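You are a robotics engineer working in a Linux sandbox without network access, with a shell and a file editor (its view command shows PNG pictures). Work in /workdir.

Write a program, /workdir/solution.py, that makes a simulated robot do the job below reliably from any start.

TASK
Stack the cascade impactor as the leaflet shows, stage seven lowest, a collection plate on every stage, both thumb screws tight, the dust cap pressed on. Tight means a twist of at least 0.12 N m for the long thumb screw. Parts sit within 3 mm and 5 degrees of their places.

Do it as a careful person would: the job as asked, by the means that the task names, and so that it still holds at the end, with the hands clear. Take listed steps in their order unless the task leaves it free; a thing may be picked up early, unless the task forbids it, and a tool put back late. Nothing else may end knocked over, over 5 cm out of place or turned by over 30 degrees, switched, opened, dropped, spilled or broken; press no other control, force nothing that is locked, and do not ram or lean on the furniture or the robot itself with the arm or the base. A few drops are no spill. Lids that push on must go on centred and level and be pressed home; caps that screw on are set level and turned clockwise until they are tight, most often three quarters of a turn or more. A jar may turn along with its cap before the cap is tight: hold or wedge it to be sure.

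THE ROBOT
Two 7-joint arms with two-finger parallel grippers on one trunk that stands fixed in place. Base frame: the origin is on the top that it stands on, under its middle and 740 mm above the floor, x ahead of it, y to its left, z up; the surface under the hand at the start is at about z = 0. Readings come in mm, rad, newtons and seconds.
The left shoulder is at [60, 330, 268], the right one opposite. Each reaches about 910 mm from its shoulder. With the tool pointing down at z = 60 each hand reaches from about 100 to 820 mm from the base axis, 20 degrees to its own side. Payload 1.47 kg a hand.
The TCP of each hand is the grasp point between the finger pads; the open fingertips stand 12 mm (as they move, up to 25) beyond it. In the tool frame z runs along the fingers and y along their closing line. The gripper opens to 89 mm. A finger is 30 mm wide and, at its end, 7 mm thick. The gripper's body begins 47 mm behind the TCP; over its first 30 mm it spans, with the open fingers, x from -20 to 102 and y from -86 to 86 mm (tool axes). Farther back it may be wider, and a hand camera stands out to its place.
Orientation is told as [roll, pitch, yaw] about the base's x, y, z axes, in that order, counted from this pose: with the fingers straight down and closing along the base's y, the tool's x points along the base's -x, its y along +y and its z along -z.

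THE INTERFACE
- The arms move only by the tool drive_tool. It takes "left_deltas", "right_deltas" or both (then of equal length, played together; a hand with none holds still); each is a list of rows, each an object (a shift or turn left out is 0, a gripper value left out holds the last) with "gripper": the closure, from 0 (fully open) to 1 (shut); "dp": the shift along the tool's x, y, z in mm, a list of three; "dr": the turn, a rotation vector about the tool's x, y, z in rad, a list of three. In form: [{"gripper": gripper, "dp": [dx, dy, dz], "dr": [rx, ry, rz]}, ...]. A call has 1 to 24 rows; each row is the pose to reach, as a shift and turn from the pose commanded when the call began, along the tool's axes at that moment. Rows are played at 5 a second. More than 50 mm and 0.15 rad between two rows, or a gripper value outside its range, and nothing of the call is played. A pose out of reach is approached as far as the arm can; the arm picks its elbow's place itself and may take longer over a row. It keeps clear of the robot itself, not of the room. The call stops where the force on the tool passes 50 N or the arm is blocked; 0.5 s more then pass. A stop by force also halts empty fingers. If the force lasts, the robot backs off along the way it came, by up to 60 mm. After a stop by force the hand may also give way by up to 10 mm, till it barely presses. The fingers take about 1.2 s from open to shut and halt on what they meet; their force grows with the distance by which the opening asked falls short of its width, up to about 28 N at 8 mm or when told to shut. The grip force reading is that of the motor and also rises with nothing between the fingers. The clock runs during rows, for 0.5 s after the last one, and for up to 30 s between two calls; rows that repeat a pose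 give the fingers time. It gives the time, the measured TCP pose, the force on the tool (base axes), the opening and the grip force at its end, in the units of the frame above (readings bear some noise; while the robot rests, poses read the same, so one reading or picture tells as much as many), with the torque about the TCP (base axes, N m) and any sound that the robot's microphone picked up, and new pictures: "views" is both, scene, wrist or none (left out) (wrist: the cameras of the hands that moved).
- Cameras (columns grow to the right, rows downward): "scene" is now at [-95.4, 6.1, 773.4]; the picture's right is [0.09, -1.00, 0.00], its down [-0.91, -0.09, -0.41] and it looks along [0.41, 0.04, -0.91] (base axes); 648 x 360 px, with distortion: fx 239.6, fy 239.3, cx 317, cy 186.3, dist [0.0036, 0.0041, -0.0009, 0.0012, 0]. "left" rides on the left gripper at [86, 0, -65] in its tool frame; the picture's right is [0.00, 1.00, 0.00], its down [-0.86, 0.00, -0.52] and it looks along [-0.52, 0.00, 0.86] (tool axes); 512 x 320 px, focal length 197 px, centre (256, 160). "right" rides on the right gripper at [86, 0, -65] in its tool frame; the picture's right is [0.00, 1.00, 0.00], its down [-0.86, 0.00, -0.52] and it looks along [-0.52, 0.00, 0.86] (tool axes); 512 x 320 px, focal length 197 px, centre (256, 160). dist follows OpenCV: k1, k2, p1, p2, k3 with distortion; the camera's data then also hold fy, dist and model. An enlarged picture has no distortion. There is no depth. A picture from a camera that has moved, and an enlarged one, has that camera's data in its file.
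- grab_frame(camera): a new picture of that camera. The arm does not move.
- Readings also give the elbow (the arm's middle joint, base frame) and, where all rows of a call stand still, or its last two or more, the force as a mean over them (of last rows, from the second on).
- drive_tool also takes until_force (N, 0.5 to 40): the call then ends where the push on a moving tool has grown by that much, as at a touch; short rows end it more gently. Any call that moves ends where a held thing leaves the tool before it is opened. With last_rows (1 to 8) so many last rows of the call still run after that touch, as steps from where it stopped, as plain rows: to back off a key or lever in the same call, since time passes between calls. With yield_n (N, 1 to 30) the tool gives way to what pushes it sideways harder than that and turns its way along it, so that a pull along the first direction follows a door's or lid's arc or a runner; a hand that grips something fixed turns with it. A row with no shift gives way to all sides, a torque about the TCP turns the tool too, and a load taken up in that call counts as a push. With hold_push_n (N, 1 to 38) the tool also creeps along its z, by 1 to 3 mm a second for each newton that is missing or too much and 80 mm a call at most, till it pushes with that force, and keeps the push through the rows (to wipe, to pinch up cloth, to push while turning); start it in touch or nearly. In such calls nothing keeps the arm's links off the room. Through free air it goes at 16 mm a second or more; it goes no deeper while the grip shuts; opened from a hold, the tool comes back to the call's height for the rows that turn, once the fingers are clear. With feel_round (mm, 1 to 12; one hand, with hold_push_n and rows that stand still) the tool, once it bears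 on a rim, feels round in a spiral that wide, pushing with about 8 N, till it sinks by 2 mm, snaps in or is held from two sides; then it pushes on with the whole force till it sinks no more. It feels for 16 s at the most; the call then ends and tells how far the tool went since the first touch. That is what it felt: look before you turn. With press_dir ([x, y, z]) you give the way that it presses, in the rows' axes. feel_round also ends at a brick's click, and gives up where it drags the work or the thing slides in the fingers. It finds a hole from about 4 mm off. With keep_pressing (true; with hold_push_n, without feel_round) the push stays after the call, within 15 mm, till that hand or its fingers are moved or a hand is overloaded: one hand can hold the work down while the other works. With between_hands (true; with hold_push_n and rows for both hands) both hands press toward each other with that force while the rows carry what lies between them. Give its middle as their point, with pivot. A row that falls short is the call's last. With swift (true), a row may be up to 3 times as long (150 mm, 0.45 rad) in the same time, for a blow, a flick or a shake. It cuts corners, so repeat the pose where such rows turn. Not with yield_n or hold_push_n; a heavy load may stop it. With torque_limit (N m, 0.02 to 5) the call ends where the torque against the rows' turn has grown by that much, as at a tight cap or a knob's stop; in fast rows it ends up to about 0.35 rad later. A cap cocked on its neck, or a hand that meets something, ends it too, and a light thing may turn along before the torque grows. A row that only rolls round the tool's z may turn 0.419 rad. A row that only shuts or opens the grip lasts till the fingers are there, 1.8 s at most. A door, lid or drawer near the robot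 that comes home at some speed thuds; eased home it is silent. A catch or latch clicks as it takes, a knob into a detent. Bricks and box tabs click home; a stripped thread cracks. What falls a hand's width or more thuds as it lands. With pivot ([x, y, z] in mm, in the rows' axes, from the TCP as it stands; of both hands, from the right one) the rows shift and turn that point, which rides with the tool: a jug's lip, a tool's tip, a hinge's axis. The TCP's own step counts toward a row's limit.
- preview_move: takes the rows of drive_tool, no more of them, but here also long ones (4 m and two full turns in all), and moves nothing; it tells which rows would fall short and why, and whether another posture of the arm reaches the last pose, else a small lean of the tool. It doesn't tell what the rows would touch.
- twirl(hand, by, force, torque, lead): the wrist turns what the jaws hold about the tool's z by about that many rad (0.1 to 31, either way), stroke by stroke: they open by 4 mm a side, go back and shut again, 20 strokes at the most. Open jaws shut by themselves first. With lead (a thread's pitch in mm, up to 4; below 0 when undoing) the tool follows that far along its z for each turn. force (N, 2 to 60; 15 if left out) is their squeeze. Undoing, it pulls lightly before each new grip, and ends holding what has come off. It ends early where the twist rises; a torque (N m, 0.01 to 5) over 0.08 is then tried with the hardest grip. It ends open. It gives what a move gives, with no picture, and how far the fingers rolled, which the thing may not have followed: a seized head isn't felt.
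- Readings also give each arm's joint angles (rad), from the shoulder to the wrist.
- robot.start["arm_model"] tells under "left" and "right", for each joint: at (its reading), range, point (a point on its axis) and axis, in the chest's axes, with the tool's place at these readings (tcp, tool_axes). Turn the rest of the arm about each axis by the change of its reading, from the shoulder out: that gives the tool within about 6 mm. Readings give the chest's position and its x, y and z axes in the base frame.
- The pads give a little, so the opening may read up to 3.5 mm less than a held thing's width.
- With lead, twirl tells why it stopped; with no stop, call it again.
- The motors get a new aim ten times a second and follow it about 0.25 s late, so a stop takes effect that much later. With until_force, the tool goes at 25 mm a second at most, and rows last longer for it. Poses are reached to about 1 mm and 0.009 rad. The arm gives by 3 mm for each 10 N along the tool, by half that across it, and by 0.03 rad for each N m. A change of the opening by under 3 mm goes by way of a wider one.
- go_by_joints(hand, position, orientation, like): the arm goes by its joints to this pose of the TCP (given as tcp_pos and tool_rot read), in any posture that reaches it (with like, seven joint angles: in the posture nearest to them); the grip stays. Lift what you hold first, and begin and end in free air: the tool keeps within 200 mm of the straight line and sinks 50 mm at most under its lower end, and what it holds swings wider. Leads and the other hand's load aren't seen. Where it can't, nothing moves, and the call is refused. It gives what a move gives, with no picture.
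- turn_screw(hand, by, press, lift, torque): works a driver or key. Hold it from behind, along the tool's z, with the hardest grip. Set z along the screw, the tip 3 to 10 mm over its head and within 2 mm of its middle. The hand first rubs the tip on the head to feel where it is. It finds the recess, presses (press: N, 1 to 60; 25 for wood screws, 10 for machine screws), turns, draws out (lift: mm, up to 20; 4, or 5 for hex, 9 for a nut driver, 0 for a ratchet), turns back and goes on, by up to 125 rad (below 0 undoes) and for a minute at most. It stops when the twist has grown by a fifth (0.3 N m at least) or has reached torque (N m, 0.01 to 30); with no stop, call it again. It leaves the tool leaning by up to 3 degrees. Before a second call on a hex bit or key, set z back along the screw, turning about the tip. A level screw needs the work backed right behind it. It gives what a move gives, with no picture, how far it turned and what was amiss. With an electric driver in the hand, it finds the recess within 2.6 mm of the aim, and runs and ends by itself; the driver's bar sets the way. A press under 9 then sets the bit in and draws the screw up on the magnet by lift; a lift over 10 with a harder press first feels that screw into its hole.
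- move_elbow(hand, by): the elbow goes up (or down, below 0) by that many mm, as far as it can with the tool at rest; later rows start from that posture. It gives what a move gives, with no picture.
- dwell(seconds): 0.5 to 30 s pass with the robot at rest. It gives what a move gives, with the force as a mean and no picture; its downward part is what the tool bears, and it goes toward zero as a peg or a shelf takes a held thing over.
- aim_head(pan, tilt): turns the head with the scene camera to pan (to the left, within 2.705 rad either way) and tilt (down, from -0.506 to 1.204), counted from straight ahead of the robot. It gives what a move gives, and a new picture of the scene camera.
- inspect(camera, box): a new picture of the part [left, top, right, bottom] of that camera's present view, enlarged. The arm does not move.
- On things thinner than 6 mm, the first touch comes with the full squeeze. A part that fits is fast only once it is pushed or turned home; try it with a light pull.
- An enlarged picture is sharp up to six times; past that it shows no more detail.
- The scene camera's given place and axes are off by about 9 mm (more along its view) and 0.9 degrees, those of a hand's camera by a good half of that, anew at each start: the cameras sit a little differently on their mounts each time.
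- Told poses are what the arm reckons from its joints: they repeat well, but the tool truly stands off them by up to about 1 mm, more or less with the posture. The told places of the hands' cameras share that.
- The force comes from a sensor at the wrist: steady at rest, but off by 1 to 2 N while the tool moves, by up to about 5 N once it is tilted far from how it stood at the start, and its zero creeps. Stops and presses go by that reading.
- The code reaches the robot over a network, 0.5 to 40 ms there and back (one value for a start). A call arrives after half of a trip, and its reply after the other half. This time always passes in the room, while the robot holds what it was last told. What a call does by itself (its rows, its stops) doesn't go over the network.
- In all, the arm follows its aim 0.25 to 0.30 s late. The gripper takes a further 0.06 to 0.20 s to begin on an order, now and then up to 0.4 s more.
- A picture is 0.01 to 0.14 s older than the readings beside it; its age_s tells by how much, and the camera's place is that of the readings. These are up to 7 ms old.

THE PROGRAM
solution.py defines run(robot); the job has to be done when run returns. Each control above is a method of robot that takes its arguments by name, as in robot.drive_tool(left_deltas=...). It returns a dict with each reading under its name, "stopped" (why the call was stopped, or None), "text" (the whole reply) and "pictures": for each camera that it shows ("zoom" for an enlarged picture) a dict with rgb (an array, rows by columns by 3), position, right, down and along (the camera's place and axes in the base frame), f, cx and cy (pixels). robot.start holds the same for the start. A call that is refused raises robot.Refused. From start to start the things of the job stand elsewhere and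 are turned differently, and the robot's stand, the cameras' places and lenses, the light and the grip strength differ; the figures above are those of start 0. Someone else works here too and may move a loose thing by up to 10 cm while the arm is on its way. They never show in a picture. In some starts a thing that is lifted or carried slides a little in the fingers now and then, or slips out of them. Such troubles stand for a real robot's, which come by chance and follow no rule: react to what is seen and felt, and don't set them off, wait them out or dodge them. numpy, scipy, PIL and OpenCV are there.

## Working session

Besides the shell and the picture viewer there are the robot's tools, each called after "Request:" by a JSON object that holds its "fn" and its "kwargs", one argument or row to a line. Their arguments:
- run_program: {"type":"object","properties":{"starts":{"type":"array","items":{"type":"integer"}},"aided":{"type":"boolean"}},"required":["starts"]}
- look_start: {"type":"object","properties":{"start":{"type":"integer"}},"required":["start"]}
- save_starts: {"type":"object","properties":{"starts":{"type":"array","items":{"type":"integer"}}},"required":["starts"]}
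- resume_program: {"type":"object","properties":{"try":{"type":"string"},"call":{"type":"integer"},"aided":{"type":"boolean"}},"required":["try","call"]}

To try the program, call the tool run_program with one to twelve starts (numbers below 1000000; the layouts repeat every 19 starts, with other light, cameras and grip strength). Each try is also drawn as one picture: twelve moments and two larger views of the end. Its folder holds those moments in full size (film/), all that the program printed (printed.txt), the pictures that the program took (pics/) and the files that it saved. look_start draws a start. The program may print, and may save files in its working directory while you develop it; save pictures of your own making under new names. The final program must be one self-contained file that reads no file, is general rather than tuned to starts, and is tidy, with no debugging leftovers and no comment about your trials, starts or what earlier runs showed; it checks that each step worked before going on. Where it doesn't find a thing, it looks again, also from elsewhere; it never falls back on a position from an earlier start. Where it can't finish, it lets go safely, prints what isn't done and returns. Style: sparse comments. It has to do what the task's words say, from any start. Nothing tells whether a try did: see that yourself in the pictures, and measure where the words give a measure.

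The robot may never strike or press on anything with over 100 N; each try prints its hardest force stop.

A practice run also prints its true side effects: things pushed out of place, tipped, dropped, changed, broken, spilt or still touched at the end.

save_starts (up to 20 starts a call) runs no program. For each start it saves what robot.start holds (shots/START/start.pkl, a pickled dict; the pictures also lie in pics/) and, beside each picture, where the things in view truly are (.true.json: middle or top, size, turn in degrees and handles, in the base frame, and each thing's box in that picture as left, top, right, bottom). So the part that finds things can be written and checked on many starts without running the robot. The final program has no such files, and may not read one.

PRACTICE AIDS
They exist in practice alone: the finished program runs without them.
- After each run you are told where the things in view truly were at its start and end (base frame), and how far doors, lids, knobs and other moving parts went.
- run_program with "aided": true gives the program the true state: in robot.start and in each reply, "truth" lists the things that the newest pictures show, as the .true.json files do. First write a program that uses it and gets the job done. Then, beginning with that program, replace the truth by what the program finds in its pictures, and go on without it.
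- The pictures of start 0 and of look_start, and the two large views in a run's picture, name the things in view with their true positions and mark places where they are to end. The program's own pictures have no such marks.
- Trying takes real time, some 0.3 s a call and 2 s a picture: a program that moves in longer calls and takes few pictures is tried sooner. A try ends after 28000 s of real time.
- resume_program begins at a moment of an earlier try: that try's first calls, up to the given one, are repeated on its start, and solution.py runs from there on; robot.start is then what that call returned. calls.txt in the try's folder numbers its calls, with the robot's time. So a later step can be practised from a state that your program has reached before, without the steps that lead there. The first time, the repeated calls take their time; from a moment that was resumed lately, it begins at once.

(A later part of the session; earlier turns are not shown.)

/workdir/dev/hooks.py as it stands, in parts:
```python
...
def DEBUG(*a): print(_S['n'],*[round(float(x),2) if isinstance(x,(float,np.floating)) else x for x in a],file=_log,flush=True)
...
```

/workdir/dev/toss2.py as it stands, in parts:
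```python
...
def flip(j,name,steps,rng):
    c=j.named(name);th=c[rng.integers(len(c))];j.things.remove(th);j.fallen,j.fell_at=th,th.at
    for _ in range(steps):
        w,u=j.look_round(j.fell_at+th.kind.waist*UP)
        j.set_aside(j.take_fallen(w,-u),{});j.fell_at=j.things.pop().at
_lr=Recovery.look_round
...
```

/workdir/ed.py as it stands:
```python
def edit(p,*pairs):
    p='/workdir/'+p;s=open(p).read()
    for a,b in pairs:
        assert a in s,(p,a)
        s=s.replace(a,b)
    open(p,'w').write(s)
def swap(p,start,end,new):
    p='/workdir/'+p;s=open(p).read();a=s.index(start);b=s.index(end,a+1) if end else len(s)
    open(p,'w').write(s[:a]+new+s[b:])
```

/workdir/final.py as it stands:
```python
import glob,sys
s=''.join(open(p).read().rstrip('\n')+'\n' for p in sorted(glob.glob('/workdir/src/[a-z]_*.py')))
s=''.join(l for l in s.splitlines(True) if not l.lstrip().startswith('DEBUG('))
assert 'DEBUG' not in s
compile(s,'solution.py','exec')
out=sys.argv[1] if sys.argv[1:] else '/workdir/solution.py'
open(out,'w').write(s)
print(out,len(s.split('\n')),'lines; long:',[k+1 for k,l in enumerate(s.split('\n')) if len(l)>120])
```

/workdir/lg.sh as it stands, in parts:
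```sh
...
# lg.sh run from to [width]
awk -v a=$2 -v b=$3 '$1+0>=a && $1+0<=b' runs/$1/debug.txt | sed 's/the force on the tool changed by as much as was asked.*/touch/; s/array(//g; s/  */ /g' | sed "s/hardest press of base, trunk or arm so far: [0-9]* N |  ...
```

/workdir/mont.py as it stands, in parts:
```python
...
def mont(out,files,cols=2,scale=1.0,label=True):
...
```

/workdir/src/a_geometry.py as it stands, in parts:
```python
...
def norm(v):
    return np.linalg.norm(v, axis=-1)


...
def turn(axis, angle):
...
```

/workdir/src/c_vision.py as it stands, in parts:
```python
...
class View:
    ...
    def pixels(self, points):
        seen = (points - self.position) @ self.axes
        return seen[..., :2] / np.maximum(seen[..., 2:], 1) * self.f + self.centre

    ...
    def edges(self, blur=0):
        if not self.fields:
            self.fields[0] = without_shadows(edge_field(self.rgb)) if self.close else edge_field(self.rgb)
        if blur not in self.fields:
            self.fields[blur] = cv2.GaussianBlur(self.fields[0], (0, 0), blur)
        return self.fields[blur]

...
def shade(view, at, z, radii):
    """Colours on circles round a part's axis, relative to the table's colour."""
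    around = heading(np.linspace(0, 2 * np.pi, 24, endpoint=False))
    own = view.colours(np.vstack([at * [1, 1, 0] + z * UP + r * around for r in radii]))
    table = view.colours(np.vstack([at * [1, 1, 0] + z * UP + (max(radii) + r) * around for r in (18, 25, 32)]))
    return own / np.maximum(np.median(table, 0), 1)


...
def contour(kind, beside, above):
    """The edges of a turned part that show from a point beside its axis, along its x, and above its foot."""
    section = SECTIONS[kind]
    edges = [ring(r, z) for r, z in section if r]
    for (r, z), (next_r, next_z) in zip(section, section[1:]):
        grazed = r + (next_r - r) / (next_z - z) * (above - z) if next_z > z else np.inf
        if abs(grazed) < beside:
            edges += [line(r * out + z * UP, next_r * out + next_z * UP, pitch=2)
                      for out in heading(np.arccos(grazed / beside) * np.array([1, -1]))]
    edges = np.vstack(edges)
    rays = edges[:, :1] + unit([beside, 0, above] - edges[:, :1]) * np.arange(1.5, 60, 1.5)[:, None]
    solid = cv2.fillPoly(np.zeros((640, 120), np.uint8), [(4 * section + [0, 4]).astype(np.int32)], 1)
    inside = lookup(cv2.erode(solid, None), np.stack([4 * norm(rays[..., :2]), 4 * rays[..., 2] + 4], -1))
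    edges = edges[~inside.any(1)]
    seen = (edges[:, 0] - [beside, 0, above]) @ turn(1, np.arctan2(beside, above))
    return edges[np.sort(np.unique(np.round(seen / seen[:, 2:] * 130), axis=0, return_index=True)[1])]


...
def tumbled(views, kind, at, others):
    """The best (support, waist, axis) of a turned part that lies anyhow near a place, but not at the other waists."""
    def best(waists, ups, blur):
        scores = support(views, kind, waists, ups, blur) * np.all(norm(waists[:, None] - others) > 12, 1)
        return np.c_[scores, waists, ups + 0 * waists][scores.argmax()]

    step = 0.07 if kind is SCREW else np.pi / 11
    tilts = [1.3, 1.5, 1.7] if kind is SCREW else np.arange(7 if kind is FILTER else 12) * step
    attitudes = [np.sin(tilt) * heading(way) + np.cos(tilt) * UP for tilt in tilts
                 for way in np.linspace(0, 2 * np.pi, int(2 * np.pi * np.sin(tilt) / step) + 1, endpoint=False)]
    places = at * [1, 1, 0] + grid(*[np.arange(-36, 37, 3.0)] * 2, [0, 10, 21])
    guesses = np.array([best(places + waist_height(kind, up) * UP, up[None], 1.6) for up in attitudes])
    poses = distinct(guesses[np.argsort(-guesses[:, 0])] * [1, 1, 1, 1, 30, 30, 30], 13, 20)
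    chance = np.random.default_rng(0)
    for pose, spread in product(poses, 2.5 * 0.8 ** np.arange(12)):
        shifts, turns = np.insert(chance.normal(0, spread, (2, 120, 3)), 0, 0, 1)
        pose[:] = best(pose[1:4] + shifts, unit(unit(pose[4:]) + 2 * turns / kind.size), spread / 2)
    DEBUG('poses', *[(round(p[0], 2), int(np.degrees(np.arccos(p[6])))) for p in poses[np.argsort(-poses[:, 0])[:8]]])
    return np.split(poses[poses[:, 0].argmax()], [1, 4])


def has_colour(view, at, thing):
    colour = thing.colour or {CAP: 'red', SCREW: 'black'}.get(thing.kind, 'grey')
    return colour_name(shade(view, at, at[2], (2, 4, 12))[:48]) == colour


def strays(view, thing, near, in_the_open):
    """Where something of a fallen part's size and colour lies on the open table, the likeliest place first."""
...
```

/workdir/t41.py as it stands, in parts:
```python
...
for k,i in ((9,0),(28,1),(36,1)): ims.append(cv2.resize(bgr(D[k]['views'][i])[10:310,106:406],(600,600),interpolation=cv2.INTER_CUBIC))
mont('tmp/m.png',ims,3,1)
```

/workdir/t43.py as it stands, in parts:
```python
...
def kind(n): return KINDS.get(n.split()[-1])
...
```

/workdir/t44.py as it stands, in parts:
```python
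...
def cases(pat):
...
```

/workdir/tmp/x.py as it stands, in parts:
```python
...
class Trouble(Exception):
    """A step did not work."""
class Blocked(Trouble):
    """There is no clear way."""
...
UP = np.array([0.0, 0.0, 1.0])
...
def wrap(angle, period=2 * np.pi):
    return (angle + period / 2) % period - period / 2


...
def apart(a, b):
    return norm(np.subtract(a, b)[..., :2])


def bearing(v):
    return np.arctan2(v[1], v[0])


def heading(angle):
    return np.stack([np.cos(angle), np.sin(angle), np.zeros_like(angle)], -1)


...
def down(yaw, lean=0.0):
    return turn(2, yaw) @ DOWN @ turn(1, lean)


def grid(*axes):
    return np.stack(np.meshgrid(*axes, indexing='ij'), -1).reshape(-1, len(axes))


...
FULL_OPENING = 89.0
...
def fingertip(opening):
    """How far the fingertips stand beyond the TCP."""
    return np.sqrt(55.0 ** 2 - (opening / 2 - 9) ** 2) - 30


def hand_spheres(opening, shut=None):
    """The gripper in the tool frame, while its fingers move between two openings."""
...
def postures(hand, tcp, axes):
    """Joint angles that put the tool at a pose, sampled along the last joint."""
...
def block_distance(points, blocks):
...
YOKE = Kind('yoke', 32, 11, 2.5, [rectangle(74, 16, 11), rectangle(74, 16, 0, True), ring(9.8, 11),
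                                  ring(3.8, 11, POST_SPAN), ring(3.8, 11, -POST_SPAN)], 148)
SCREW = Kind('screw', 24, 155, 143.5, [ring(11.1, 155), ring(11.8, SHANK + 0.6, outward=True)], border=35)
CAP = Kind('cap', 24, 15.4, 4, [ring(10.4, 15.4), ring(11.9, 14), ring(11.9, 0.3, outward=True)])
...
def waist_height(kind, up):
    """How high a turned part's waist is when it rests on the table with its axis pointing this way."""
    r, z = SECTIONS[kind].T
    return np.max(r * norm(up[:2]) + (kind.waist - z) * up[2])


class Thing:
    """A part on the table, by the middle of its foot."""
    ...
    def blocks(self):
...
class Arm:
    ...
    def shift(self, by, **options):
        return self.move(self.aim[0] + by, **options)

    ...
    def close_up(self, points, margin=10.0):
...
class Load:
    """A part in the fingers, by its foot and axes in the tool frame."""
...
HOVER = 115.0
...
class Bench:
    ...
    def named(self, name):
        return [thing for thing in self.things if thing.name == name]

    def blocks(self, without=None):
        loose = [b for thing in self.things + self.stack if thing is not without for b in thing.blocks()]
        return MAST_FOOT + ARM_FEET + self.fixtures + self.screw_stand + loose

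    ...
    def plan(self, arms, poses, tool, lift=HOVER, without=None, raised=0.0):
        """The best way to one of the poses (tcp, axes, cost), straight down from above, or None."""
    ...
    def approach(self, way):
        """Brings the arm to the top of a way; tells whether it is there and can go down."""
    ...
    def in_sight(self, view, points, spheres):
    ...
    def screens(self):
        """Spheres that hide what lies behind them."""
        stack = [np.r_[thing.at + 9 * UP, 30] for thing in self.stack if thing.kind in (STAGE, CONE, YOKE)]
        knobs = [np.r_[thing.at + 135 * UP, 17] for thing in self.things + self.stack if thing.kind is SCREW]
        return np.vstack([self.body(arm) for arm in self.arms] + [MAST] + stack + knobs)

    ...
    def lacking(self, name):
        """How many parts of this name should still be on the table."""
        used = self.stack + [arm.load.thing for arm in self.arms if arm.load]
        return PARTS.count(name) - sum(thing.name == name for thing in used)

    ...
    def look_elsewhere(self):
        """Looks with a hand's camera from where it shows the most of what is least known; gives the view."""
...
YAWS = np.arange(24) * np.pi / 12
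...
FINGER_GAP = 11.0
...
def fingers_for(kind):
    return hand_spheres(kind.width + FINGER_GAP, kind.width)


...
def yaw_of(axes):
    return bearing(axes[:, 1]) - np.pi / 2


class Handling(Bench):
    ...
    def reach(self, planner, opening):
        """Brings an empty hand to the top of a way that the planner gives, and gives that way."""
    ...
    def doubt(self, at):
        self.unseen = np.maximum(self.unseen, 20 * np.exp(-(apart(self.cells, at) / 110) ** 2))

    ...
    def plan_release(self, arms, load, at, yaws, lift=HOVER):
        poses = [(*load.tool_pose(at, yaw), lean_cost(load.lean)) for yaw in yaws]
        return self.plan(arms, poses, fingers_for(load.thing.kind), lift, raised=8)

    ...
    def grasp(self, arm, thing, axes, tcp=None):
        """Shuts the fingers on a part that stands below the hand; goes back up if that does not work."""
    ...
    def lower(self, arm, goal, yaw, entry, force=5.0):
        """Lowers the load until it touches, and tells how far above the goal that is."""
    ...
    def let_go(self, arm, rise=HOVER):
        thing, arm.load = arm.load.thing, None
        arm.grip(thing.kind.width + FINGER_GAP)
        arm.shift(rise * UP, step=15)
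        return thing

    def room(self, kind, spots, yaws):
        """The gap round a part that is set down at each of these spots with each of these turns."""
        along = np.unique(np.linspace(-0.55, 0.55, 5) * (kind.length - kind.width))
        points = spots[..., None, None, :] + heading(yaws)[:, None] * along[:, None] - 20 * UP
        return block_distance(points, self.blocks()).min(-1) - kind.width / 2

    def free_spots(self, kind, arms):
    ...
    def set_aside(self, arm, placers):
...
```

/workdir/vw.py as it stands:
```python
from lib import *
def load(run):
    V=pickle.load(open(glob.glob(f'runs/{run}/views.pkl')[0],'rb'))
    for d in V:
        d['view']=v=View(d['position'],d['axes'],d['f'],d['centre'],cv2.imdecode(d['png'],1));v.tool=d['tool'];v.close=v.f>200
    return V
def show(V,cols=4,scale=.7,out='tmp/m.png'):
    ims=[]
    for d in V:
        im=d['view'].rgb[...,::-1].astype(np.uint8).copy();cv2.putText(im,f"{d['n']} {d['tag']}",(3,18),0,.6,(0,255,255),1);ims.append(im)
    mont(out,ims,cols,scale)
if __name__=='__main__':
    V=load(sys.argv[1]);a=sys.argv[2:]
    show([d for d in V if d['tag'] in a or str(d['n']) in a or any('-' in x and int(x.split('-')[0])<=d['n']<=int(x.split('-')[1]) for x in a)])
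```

```bash
cd /workdir && f(){ grep -v "STATE\|\(left\|right\) $" runs/033_start$1/debug.txt | awk "/===== ..$2/{p=1} p" | grep -v "poses\|TRUE" | sed 's/array(//g; s/  */ /g; s/the force on the tool changed by as much as was asked.*/touch/' | cut -c1-170 | head -$3; }; echo 209; f 209 green 14; echo 216; f 216 cap 12; echo 61; f 61 screw 26; echo 213; f 213 cap 14; echo 219; f 219 yellow 12; echo 63; f 63 screw 14; echo 218; f 218 screw 8
```

```text
209
422 ===== ['green stage', 2]
429 round [348.07 -39.1 9. ] 3 [0.34] [350.3 -39.27 8.5 ] [-0.03 0.03 1. ] [True, True, True]
432 righting right 7.46 48 6.38 -0.5 1.02 [ 1.96 0.48 -0.95 2.4 -0.17 0.59 -1.17]
437 grip True 55.9 27.5 [-0.1 -0.1 0.4] [-0.13 0.3 -0.12]
446 * drive_tool right stopped in row 9 (right hand): touch
446 aside [304. -2. 0.] 0.99 2.58
456 round [304. -2. 9.] 3 [0.4] [299.51 1.38 26.87] [ 0.25 0.97 -0. ] [True, True, True]
460 righting left 1.92 21 1.18 -0.5 1.02 [ 1.13 0.42 -0.01 2.08 -0.36 1.06 -0.46]
465 grip True 54.7 27.8 [ 1. -0.9 -0.5] [ 0.14 -0.11 -0.36]
474 * drive_tool left stopped in row 6 (left hand): touch
474 aside [304. -2. 0.] 4.1 2.9
476 route 60 1 62 3
494 * drive_tool left stopped in row 3 (left hand): touch
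494 aside [472. 322. 0.] 4.65 2.65
216
352 ===== ['cap', 2]
352 route 60 17 62 3
355 route 60 19 43 3
358 route 60 43 48 4
362 round [ 52.8 -61.6 7. ] 3 [0.44] [ 54.54 -61.7 6.29] [-0.01 0. 1. ] [True, True, True]
363 route 60 2 41 3
365 route 60 3 34 3
368 righting left 8.29 24 6.88 1.02 -0.5 [ 1.1 0.83 0.23 1.64 0.3 1.6 -2.72]
373 grip True 23.7 25.6 [ 0.5 -0.4 0.1] [ 0.21 -0.25 0.04]
384 * drive_tool left stopped in row 11 (left hand): touch
384 aside [280. -98. 0.] -0.35 1.26
386 route 60 11 42 3
61
505 ===== ['screw', 0.8, 118, None]
511 seen screw right [ -27.47 -196.19 8. ] ('screw', [ -21.74, -182.32, 8. ]), 0.5) cost 0.72 [ 2.24 -1.29 -0.08 3.01 -0.07 1.42 -0.65]
517 grip True 24.0 27.5 [ 0.4 -0.9 -0.5] [-0.36 -0.08 -0.02]
518 route 60 23 44 3
523 * drive_tool right heard: thud
524 ----- recover
539 round [319.03 -22.1 8. ] 3 [0.36] [320.32 -10.5 12.18] [0.98 0.16 0.11] [True, True, False]
542 righting right 2.55 4 1.0 -0.5 0.96 [ 0.79 0.45 -0.04 2.05 0.32 1.09 0.37]
546 * drive_tool right stopped in row 10 (right hand): touch
546 grip False 0 0.1 [ 0.2 -1.4 0.2] [0.4 0.47 3.82]
547 TROUBLE screw the fallen screw could not be taken up
552 review [255.84 166.7 34. ] [257.93 164.36 34.65] 0.88 0.88 0.62
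560 route 60 4 55 3
567 round [243.63 280.81 8. ] 3 [0.35] [283.64 261.56 15.27] [0.63 0.77 0.04] [False, False, False]
579 round [317.63 -11.82 8. ] 3 [0.36] [320.59 -10.65 12.47] [0.98 0.18 0.11] [True, True, True]
583 righting left 2.69 4 0.99 -0.5 0.96 [ 0.87 0.43 -0.15 2.09 0.54 1.02 0.53]
587 * drive_tool left stopped in row 9 (left hand): touch
587 grip False 0 0.1 [-0.9 0.3 0.9] [-0.38 -0.48 3.49]
588 TROUBLE screw the fallen screw could not be taken up
592 review [257.18 166.14 34. ] [257.38 164.4 34.62] 0.88 0.88 0.62
613 round [324.24 -13.71 8. ] 3 [0.37] [320.58 -10.68 12.91] [0.98 0.17 0.08] [True, True, False]
617 righting left 3.39 4 1.05 -0.5 1.0 [-0.06 0.61 0.83 2.12 -0.06 0.91 0.96]
621 * drive_tool left stopped in row 10 (left hand): touch
621 grip False 0 0.1 [-0.7 0.2 1.1] [-0.19 0.31 3.15]
622 TROUBLE screw the fallen screw could not be taken up
626 review [256.32 164.63 34. ] [257.63 164.33 34.62] 0.88 0.88 0.61
213
297 ===== ['cap', 1]
303 round [269.29 8.89 7. ] 3 [0.51] [267.69 10.69 6.82] [-0. -0.01 1. ] [True, True, True]
306 righting left 8.29 24 6.88 1.02 -0.5 [ 1.63 0.82 -0.39 1.72 -0.23 1.53 2.65]
311 grip True 24.0 28.2 [-0.5 -0.4 0.5] [-0.07 -0.22 -0.26]
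320 * drive_tool left stopped in row 10 (left hand): touch
320 aside [268. -26. 0.] -0.19 1.22
322 ----- recover
322 route 60 6 47 3
337 round [272.65 -27.71 8. ] 3 [0.43] [269.2 -26.12 12.44] [ 0.28 -0.96 0. ] [True, True, True]
338 route 60 8 60 3
341 righting left 2.29 20 1.89 0.0 1.02 [ 1.02 0.21 0.02 2.44 -0.01 0.49 -0.24]
346 grip True 0.0 21.9 [-0.1 -0.1 0.1] [-0.15 0.09 -0.56]
348 TROUBLE cap the fallen cap could not be taken up
352 review [256.24 165.04 34. ] [257.75 164.67 34.51] 0.88 0.88 0.58
219
53 ===== ['yellow stage', 0, 42, 'stage']
59 seen yellow stage left [431.07 513.88 0. ] ('yellow stage', [441.21, 523.77, 0.1 ]), 0.59) cost 0.31 [-0.49 0.22 0.03 2.46 -0.01 0.47 -0.19]
64 grip True 55.7 27.1 [0. 0.4 0.2] [ 0.33 -0.06 -0.01]
70 ----- recover
83 round [716.75 437.39 18.67] 3 [0.45] [693.17 447.1 22.49] [0.17 0.53 0.83] [True, True, True]
86 righting left 1.79 16 -0.11 -0.25 0.34 [-0.28 0.96 0.02 1.13 0.21 1.19 0.9 ]
91 grip True 0.0 22.0 [-0.6 1.5 9. ] [1.68 1.65 6.69]
93 TROUBLE yellow stage the fallen yellow stage could not be taken up
97 review [286.15 272.12 34. ] [287.57 272.04 33.95] 1.26 1.26 0.58
98 on top None
111 round [700.52 475.38 18.67] 3 [0.42] [712.93 495.43 8.99] [-0.04 0.04 1. ] [True, True, True]
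111 ===== ['cone', 1]
63
68 ===== ['screw', 0.8, 118, None]
73 seen screw right [ 595.75 -607.69 8. ] ('screw', [ 584.46, -609.59, 8.33]), 0.61) cost 0.41 [-0.52 0.49 0.05 1.52 -0.03 1.12 -1.25]
79 grip True 23.6 26.6 [-0.4 -0.3 0.2] [0.6 0.12 0.18]
84 * drive_tool right heard: thud
85 ----- recover
98 round [ 486.57 -428.59 8. ] 3 [0.32] [ 483. -430.72 15.58] [-0.67 0.74 0.08] [False, True, True]
98 TROUBLE screw no hand gets there
102 review [ 343.38 -305.72 34. ] [ 335.5 -307.11 33.76] -0.88 -0.88 0.65
112 DEVIATED right [-0.88 -0.01 0.59 2.26 0.01 0.89 -1.6 ] [-0.35 -0.01 0.07 2.26 -0.01 0.89 -1.59]
113 DEVIATED right [-0.88 -0.01 0.59 2.26 0.01 0.89 -1.6 ] [-0.35 -0.01 0.07 2.26 -0.01 0.89 -1.59]
114 DEVIATED right [-0.88 -0.01 0.59 2.26 0.01 0.89 -1.6 ] [-0.35 -0.01 0.07 2.26 -0.01 0.89 -1.59]
119 round [ 490.51 -425.42 8. ] 3 [0.33] [ 487.49 -442.66 13.84] [-0.65 0.75 0.11] [True, False, False]
139 route 500 95 242 7
150 round [-255.06 97.79 8. ] 3 [0.24] [-275.22 93.26 36.49] [-0.71 -0.56 0.42] [False, False, False]
218
223 ===== ['screw', 0.8, 118, None]
229 seen screw right [ 150.96 -217.75 8. ] ('screw', [ 137.9 , -221.21, 8. ]), 0.56) cost 1.12 [ 0.97 -1.39 -0.07 3.04 -0.07 1.5 -0.6 ]
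235 grip True 23.5 22.3 [ 0.6 -0.4 0.2] [-0.3 0.21 0.18]
240 * drive_tool right heard: thud
241 ----- recover
254 round [452.54 0.04 8. ] 3 [0.49] [439.22 3.28 12.4 ] [ 0.99 -0.09 0.07] [True, True, False]
254 TROUBLE screw no hand gets there
258 review [223. 128.58 34. ] [222.83 128.68 34. ] 1.49 1.49 0.57
```

```bash
cd /workdir && python3 - <<'E'
from t44 import *
C=cases('033*')
ims=[]
for k in (10,12,120,122,123,77,132,133):
    for v in C[k]['views']:
        im=v.rgb[...,::-1].astype(np.uint8).copy();cv2.putText(im,str(k),(3,25),0,.9,(0,255,255),2)
        if C[k]['kind'] is SCREW: cv2.circle(im,tuple(v.pixels(C[k]['waist']).astype(int)),2,(0,0,255),-1)
        else:
            p=v.pixels(C[k]['waist']).astype(int);im=cv2.resize(im[p[1]-50:p[1]+50,p[0]-80:p[0]+80],(512,320));cv2.putText(im,str(k),(3,25),0,.9,(0,255,255),2)
        ims.append(im)
mont('tmp/m.png',ims,6,.55)
E
grep -v "STATE\|\(left\|right\) $" runs/033_start216/debug.txt | awk '$1>386 && $1<480' | grep "aside\|righting\|round" | cut -c1-150
```

```text
394 round [280. -98.   7.] 3 [0.41] [279.79 -98.64  10.81] [-0.27 -0.96 -0.  ] [True, True, True]
397 righting right 2.26 19 1.94 0.0 1.02 [ 0.91 -0.02 -0.09  2.77 -0.01  0.39 -0.48]
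473 aside [328.  82.   0.] 1.58 3.46
```

View /workdir/tmp/m.png

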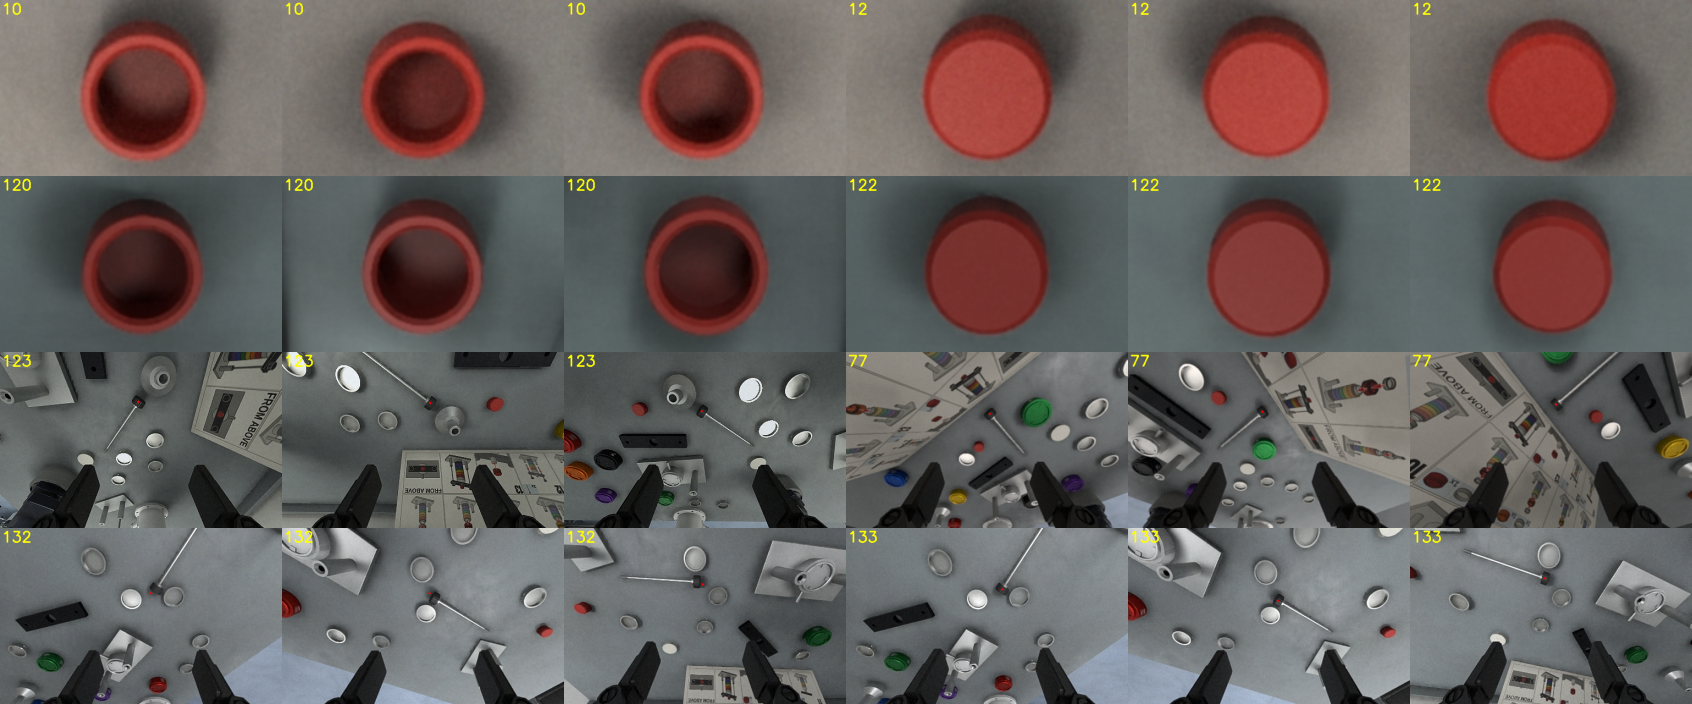

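```bash
cd /workdir && python3 - <<'E'
from ed import *
edit('src/c_vision.py',
("""    edges = edges[~inside.any(1)]
    seen = (edges[:, 0] - [beside, 0, above]) @ turn(1, np.arctan2(beside, above))
    return edges[np.sort(np.unique(np.round(seen / seen[:, 2:] * 130), axis=0, return_index=True)[1])]
""","""    return edges[~inside.any(1) & (edges[:, 0, 2] > kind.waist - 50)]
"""),
("step = 0.07 if kind is SCREW","step = 0.1 if kind is SCREW"),
("2 * turns / kind.size","2 * turns / min(kind.size, 80)"))
edit('t44.py',("""d{norm(w-c['waist']):.0f}\"""","""d{norm(w-c['waist']):.0f} z{w[2]:.1f}"+(' cav %.2f'%np.mean([shade(v,w,15,(4,7)).mean()/shade(v,w,15,(10.3,)).mean() for v in c['views']]) if c['kind'] is CAP and abs(u[2])>.9 else '')"""))
E
OMP_NUM_THREADS=1 timeout 575 python3 t44.py | paste - -
```

```text
0 209/81 plate T 0 was 11 0.25 now 3 0.34 d9 z5.1	1 209/112 plate T far was 154 0.17 now 24 0.16 d10 z25.6
2 209/118 plate T far was 28 0.16 now 28 0.16 d0 z31.7	5 209/163 plate T 90 was 89 0.25 now 90 0.29 d1 z18.8
6 209/197 plate T 180 was 180 0.32 now 178 0.32 d0 z3.6	8 209/237 cap T None was 0 0.40 now 0 0.39 d0 z6.0 cav 1.07
9 209/264 cap T None was 89 0.37 now 89 0.37 d0 z11.8	10 209/299 cap T None was 180 0.31 now 179 0.31 d0 z7.6 cav 0.55
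11 209/329 cap T None was 89 0.41 now 90 0.41 d0 z12.3	12 209/356 cap T None was 0 0.33 now 4 0.33 d0 z7.4 cav 1.09
14 209/396 cone T None was 114 0.32 now 114 0.32 d0 z29.4	16 209/429 green T 0 was 0 0.34 now 2 0.35 d0 z8.4
18 211/61 plate T 0 was 11 0.31 now 11 0.29 d0 z4.0	20 211/126 plate T far was 67 0.21 now 68 0.14 d1 z20.3
21 211/138 plate T 90 was 73 0.33 now 73 0.27 d2 z34.1	22 211/166 plate T 90 was 75 0.34 now 86 0.22 d53 z19.9
23 211/197 plate T 90 was 74 0.34 now 74 0.31 d6 z38.4	24 211/228 plate T 90 was 74 0.34 now 75 0.26 d11 z33.8
25 211/256 plate T 90 was 74 0.34 now 74 0.27 d11 z36.1	26 211/286 plate T 90 was 74 0.34 now 75 0.27 d9 z19.8
28 211/345 cone T None was 114 0.30 now 114 0.30 d0 z29.1	35 211/505 cap T None was 0 0.54 now 1 0.54 d0 z7.5 cav 1.02
36 211/546 cap T None was 91 0.43 now 91 0.43 d0 z12.6	37 211/573 cap T None was 0 0.54 now 0 0.53 d0 z7.0 cav 1.04
47 213/303 cap T None was 0 0.51 now 1 0.51 d0 z6.9 cav 1.05	48 213/337 cap T None was 90 0.43 now 90 0.43 d0 z12.4
49 213/365 cap T None was 90 0.41 now 90 0.41 d0 z11.8	50 213/393 cap T None was 0 0.61 now 0 0.61 d0 z6.6 cav 1.02
52 213/429 plate T 90 was 89 0.26 now 90 0.26 d0 z19.7	53 213/465 plate T 180 was 180 0.31 now 176 0.31 d1 z3.2
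56 216/92 cone T None was 114 0.30 now 114 0.30 d0 z28.6	58 216/126 black T 0 was 0 0.33 now 2 0.33 d0 z7.7
61 216/224 black T 90 was 91 0.35 now 91 0.35 d0 z26.0	62 216/255 black T 0 was 0 0.35 now 3 0.35 d0 z8.2
64 216/293 plate T 90 was 89 0.30 now 90 0.29 d0 z18.6	65 216/325 plate T 180 was 180 0.30 now 174 0.30 d0 z3.2
67 216/362 cap T None was 0 0.44 now 1 0.44 d0 z6.3 cav 1.09	68 216/394 cap T None was 90 0.41 now 90 0.40 d0 z10.5
74 218/161 plate T 90 was 89 0.25 now 90 0.25 d1 z18.9	75 218/194 plate T 180 was 180 0.31 now 176 0.31 d0 z3.3
77 218/254 screw T None was 86 0.49 now 87 0.48 d0 z12.2	78 218/272 screw T None was 86 0.39 now 86 0.42 d0 z12.4
79 218/291 screw T None was 87 0.45 now 86 0.46 d0 z13.4	80 218/310 screw T None was 85 0.48 now 87 0.48 d1 z12.1
81 218/329 screw T None was 87 0.47 now 87 0.46 d0 z12.7	82 218/346 screw T None was 86 0.41 now 86 0.42 d0 z13.3
85 218/430 blue  T 180 was 180 0.35 now 180 0.35 d0 z12.8	93 219/149 cone T None was 114 0.28 now 113 0.27 d0 z27.5
96 219/215 plate T 90 was 90 0.29 now 90 0.29 d0 z19.9	97 219/257 plate T 180 was 180 0.34 now 177 0.34 d0 z3.0
98 219/287 plate T 90 was 90 0.23 now 91 0.22 d2 z18.3	99 219/302 plate T 90 was 90 0.29 now 90 0.29 d1 z18.2
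116 61/262 plate T 0 was 11 0.44 now 6 0.45 d2 z4.1	118 61/337 cap T None was 0 0.59 now 0 0.59 d0 z6.9 cav 1.04
119 61/366 cap T None was 91 0.40 now 90 0.40 d0 z11.2	120 61/441 cap T None was 180 0.42 now 179 0.42 d0 z7.8 cav 0.49
121 61/472 cap T None was 89 0.42 now 89 0.42 d0 z12.1	122 61/505 cap T None was 0 0.48 now 1 0.47 d0 z7.0 cav 1.06
123 61/539 screw T None was 84 0.36 now 85 0.38 d1 z13.1	124 61/567 screw T None was 88 0.35 now 68 0.17 d74 z61.1
125 61/579 screw T None was 84 0.36 now 85 0.38 d0 z12.6	126 61/613 screw T None was 85 0.37 now 86 0.40 d1 z12.4
127 61/655 screw T None was 70 0.21 now 79 0.18 d66 z31.6	128 61/661 screw T None was 68 0.20 now 90 0.10 d83 z12.3
129 61/676 screw T None was 87 0.36 now 86 0.39 d0 z12.1	130 61/714 screw T None was 86 0.37 now 85 0.40 d1 z12.3
131 61/749 screw T None was 86 0.38 now 86 0.40 d0 z13.0	132 63/98 screw T None was 85 0.32 now 86 0.29 d13 z12.8
133 63/119 screw T None was 84 0.33 now 86 0.29 d1 z13.0	134 63/150 screw T None was 65 0.24 now 78 0.16 d23 z31.4
135 63/161 cap T None was 0 0.43 now 2 0.41 d1 z6.5 cav 1.06	136 63/202 cap T None was 90 0.44 now 90 0.44 d0 z12.0
137 63/228 cap T None was 0 0.57 now 0 0.57 d0 z7.2 cav 1.04	138 63/277 black T 34 was 34 0.32 now 35 0.32 d0 z22.5
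141 63/348 cone T 114 was 112 0.30 now 112 0.30 d0 z26.8	143 63/410 plate T far was 146 0.18 now 168 0.17 d5 z23.2
```

```bash
cd /workdir && cat > src/g_recovery.py <<'E'


# ---------------------------------------------------------------- parts that have fallen

RIGHTING_LEANS = [-0.5, -0.25, 0.0, 0.25, 0.5, 0.75, 0.9, 1.02]
ON_ITS_SIDE, SCREW_LYING = 1.62, 1.51


def righting_grasps(thing, waist, up):
    """The (tcp, axes, cost, load) of grasps that stand a fallen part up, or else lay it down to be taken anew."""
    kind, hand, tip = thing.kind, fingers_for(thing.kind), fingertip(thing.kind.width)
    goals, least_lean, lying = {0.0: 0.65}, RIGHTING_LEANS[0], ON_ITS_SIDE
    if kind is SCREW:
        goals, least_lean, lying = {0.0: 0.01}, -0.8, SCREW_LYING
    if up[2] < 0.4:
        goals.update({lying: 0.06, -lying: 0.06})
    contacts = grid(np.arange(-8, 9, 2.0), [0], tip - np.arange(-1, 8.0))

    def lowest(lean):
        return (hand[:, :3] @ down(0, lean)[2] - hand[:, 3]).min() - contacts @ down(0, lean)[2]

    grasps = []
    for yaw, lean, goal in product(bearing(up) + YAWS, RIGHTING_LEANS, goals):
        along, across, upward = up @ turn(2, yaw)
        last_lean = np.clip(lean + wrap(goal - np.arctan2(along, upward)), least_lean, RIGHTING_LEANS[-1])
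        axes = down(yaw, lean)
        level = axes @ down(0, last_lean).T
        miss, rest = norm(up @ level - turn(1, goal) @ UP), waist_height(kind, up @ level)
        off_the_table = np.minimum(lowest(lean) + waist[2], lowest(last_lean) + rest) > 2.5
        hold = np.where(off_the_table, tip - contacts[:, 2] - np.abs(contacts[:, 0]) / 4, -np.inf)
        if miss < goals[goal] and abs(across) < 0.45 and off_the_table.any() and (kind is not SCREW or last_lean < 0.3):
            tcp = waist - axes @ contacts[hold.argmax()]
            cost = abs(lean) + 1.5 * abs(last_lean) + 2 * miss + 3 * abs(goal) + 6 * abs(across) - hold.max() / 8
            grasps.append((tcp, axes, cost, Load(thing, (tcp, axes), waist - rest * level[:, 2], level)))
    return grasps


class Recovery(Handling):
    def in_the_open(self, view, points):
        """Which points of the table a view shows with nothing known on them or before them."""
        clear = self.in_sight(view, points, self.screens() + [0, 0, 0, 3])
        for height in np.arange(0, 160, 12):
            ray = points + (view.position - points) * height / view.position[2]
            clear &= block_distance(ray, self.blocks()) > 8 + height / 10
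        return clear

    def look_round(self, at):
        """Looks at a place from three sides; gives the (support, waist, axis) of the fallen part there, or None."""
        kind, arms, yaws, views = self.fallen.kind, self.arms, YAWS, []
        with suppress(Blocked):
            while len(views) < 3:
                poses = [(at + z * UP + 15 * heading(yaw), down(yaw), z / 100) for yaw in yaws for z in (150, 240)]
                way = self.reach(partial(self.plan, arms, poses, hand_spheres(FULL_OPENING), 0), FULL_OPENING)
                views.append(way.arm.close_up(at, min(kind.size + 20, 60)))
                arms, yaws = [way.arm], yaws[np.abs(wrap(yaws - yaw_of(way.axes))) > 1.4]
        if len(views) < 2:
            return None
        others = [t.at + t.kind.waist * UP for t in self.things + self.stack if t.kind.width == kind.width]
        score, waist, up = tumbled(views, kind, at, np.reshape(others, (-1, 3)))
        DEBUG('round', at, len(views), [round(score, 2)], waist, up, [has_colour(view, waist, self.fallen) for view in views])
        if score < 0.18 or not any(has_colour(view, waist, self.fallen) for view in views):
            return None
        if abs(up[2]) > 0.97 and waist[2] < waist_height(kind, np.sign(up[2]) * UP) + 2.5:
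            up = UP * (np.sign(up[2]) if kind is not CAP else -1 if hollow(views, waist) else 1)
            waist[2] = waist_height(kind, up)
        return score, waist, up

    def search(self):
        """Looks about for the fallen part and gives its pose, unless it stands ready to be taken."""
        thing, tried, poses = self.fallen, [], []
        self.unseen = np.maximum(self.unseen, np.exp(-apart(self.cells, self.fell_at) / 300))
        self.doubt(self.fell_at)
        for _ in range(4):
            view = not poses and self.look_elsewhere()
            if not view or len(self.named(thing.name)) >= self.lacking(thing.name):
                break
            for at in strays(view, thing, self.fell_at, partial(self.in_the_open, view)):
                if all(apart(at, place) > 30 for place in tried) and all(pose[0] < 0.26 for pose in poses):
                    poses += filter(None, [self.look_round(at)])
                    tried.append(at)
        return max(poses, key=lambda pose: pose[0], default=None)

    def plan_righting(self, grasps):
        kind = self.fallen.kind
        return self.plan(self.arms, [grasp[:3] for grasp in grasps], fingers_for(kind), max(HOVER, kind.size + 35))

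    def take_fallen(self, waist, up):
        """Lifts the fallen part, and gives the arm that holds it."""
        kind, grasps = self.fallen.kind, righting_grasps(self.fallen, waist, up)
        way = self.reach(partial(self.plan_righting, grasps), kind.width + FINGER_GAP)
        arm, height = way.arm, way.arm.aim[0][2]
        DEBUG('righting', way.arm.hand, way.cost, len(grasps), np.arcsin(way.axes[2, 0]), next(load for tcp, _, _, load in grasps if tcp is way.tcp).lean, way.postures[0])
        if not self.grasp(arm, Thing(kind, waist), way.axes, way.tcp):
            self.failed_ways.append(way)
            raise Trouble(f'the fallen {self.fallen.name} could not be taken up')
        arm.load = next(load for tcp, _, _, load in grasps if tcp is way.tcp)
        arm.shift((height - way.tcp[2]) * UP, step=12)
        return arm

    def lay_out(self, arm, up):
        """Lays the held screw, whose axis in the load's frame is given, so that a hand gets at its knob end-on."""
        for spot, yaw in product(self.free_spots(YOKE, [arm]), YAWS):
            axis = turn(2, yaw) @ up
            knob = spot + 70 * axis * [1, 1, 0]
            if self.room(YOKE, spot, np.array([yaw])) > 6:
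                onward = self.plan_righting(righting_grasps(self.fallen, knob + SCREW.width / 2 * UP, axis))
                way = onward and onward.cost < 3.3 and self.plan_release([arm], arm.load, knob, [yaw])
                if way and self.approach(way):
                    DEBUG('lay out', knob, axis, onward.cost, way.cost)
                    self.lower(arm, knob, yaw, 10)
                    self.let_go(arm)
                    return knob
        raise Blocked('no room to lay the screw out')

    def recover(self):
        """Finds the part that has slipped out of the fingers, and stands it up where it has toppled."""
        thing, pose = self.fallen, self.search()
        for _ in range(6):
            if not pose:
                break
            _, self.fell_at, up = pose
            if up[2] == 1:
                self.things.append(Thing(thing.kind, self.fell_at * [1, 1, 0], colour=thing.colour))
                break
            arm = self.take_fallen(self.fell_at, up)
            up = up @ arm.aim[1] @ arm.load.axes
            if thing.kind is not SCREW:
                self.set_aside(arm, {})
                self.fell_at = self.things.pop().at
            elif up[2] < 0.9:
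                self.fell_at = self.lay_out(arm, up)
            else:
                break
            pose = self.look_round(self.fell_at + 12 * UP) or self.search()
        else:
            raise Trouble(f'the {thing.name} does not stay upright')
        self.fallen = None
E
python3 - <<'E'
from ed import *
edit('src/c_vision.py',
("""        return np.c_[scores, waists, ups + 0 * waists][scores.argmax()]""","""        scores /= 1 + (apart(waists, at) / 80) ** 2
        return np.c_[scores, waists, ups + 0 * waists][scores.argmax()]"""),
("""    return np.split(poses[poses[:, 0].argmax()], [1, 4])
""","""    pose = poses[poses[:, 0].argmax()]
    return pose[0], pose[1:4], pose[4:]


def hollow(views, at):
    \"\"\"Whether the cap shows its dark inside.\"\"\"
    inside, rim = (np.mean([shade(view, at, CAP.height, radii) for view in views]) for radii in ((4, 7), (10.3,)))
    return inside < 0.8 * rim
"""))
edit('dev/toss2.py',("w,u=j.look_round","_,w,u=j.look_round"),("r[1][2]","r[2][2]"),
("j.set_aside(j.take_fallen(w,-u),{})","a=j.take_fallen(w,-u);a.load.at-=a.load.axes[:,2]*3*(abs(u[2])<.5);j.set_aside(a,{})"))
E
python3 final.py tmp/x.py; python3 lint.py tmp/x.py | grep -v "unused local"
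```

```text
tmp/x.py 2257 lines; long: []
```

```bash
cd /workdir && ls && wc -l src/*.py && ls runs 2>/dev/null | tail -5; ls tmp | head -50
```

```text
build.py
chk.py
data.py
dev
ed.py
exp_common.py
final.py
kin0.py
lg.sh
lib.py
lib0.py
lint.py
map.py
mont.py
pics
plot.py
runs
shots
sim.py
solution.py
src
st.py
start0
synth.py
t1.py
t10.py
t11.py
t12.py
t13.py
t14.py
t15.py
t16.py
t17.py
t18.py
t19.py
t2.py
t20.py
t21.py
t22.py
t23.py
t24.py
t25.py
t26.py
t27.py
t28.py
t29.py
t3.py
t30.py
t31.py
t32.py
t33.py
t34.py
t35.py
t36.py
t37.py
t38.py
t4.py
t40.py
t41.py
t42.py
t43.py
t44.py
t5.py
t6.py
t7.py
t8.py
t9.py
td.py
tmp
vw.py
   356 src/a_geometry.py
   128 src/b_parts.py
   393 src/c_vision.py
   190 src/d_arm.py
   291 src/e_bench.py
   327 src/f_handling.py
   137 src/g_recovery.py
   467 src/h_job.py
  2289 total
033_start216
033_start218
033_start219
033_start61
033_start63
a.png
b.png
det.pkl
feat.pkl
final.py
final_v1.py
m.png
m15.npy
m2.png
maps.pkl
maps_new.pkl
maps_old.pkl
plan.txt
s0.png
s1.png
s10.png
s11.png
s12.png
s13.png
s14.png
s15.png
s16.png
s17.png
s18.png
s19.png
s2.png
s20.png
s21.png
s22.png
s23.png
s24.png
s25.png
s26.png
s27.png
s28.png
s29.png
s3.png
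s30.png
s31.png
s32.png
s33.png
s34.png
s35.png
s36.png
s37.png
s38.png
s39.png
s4.png
s40.png
s41.png
```

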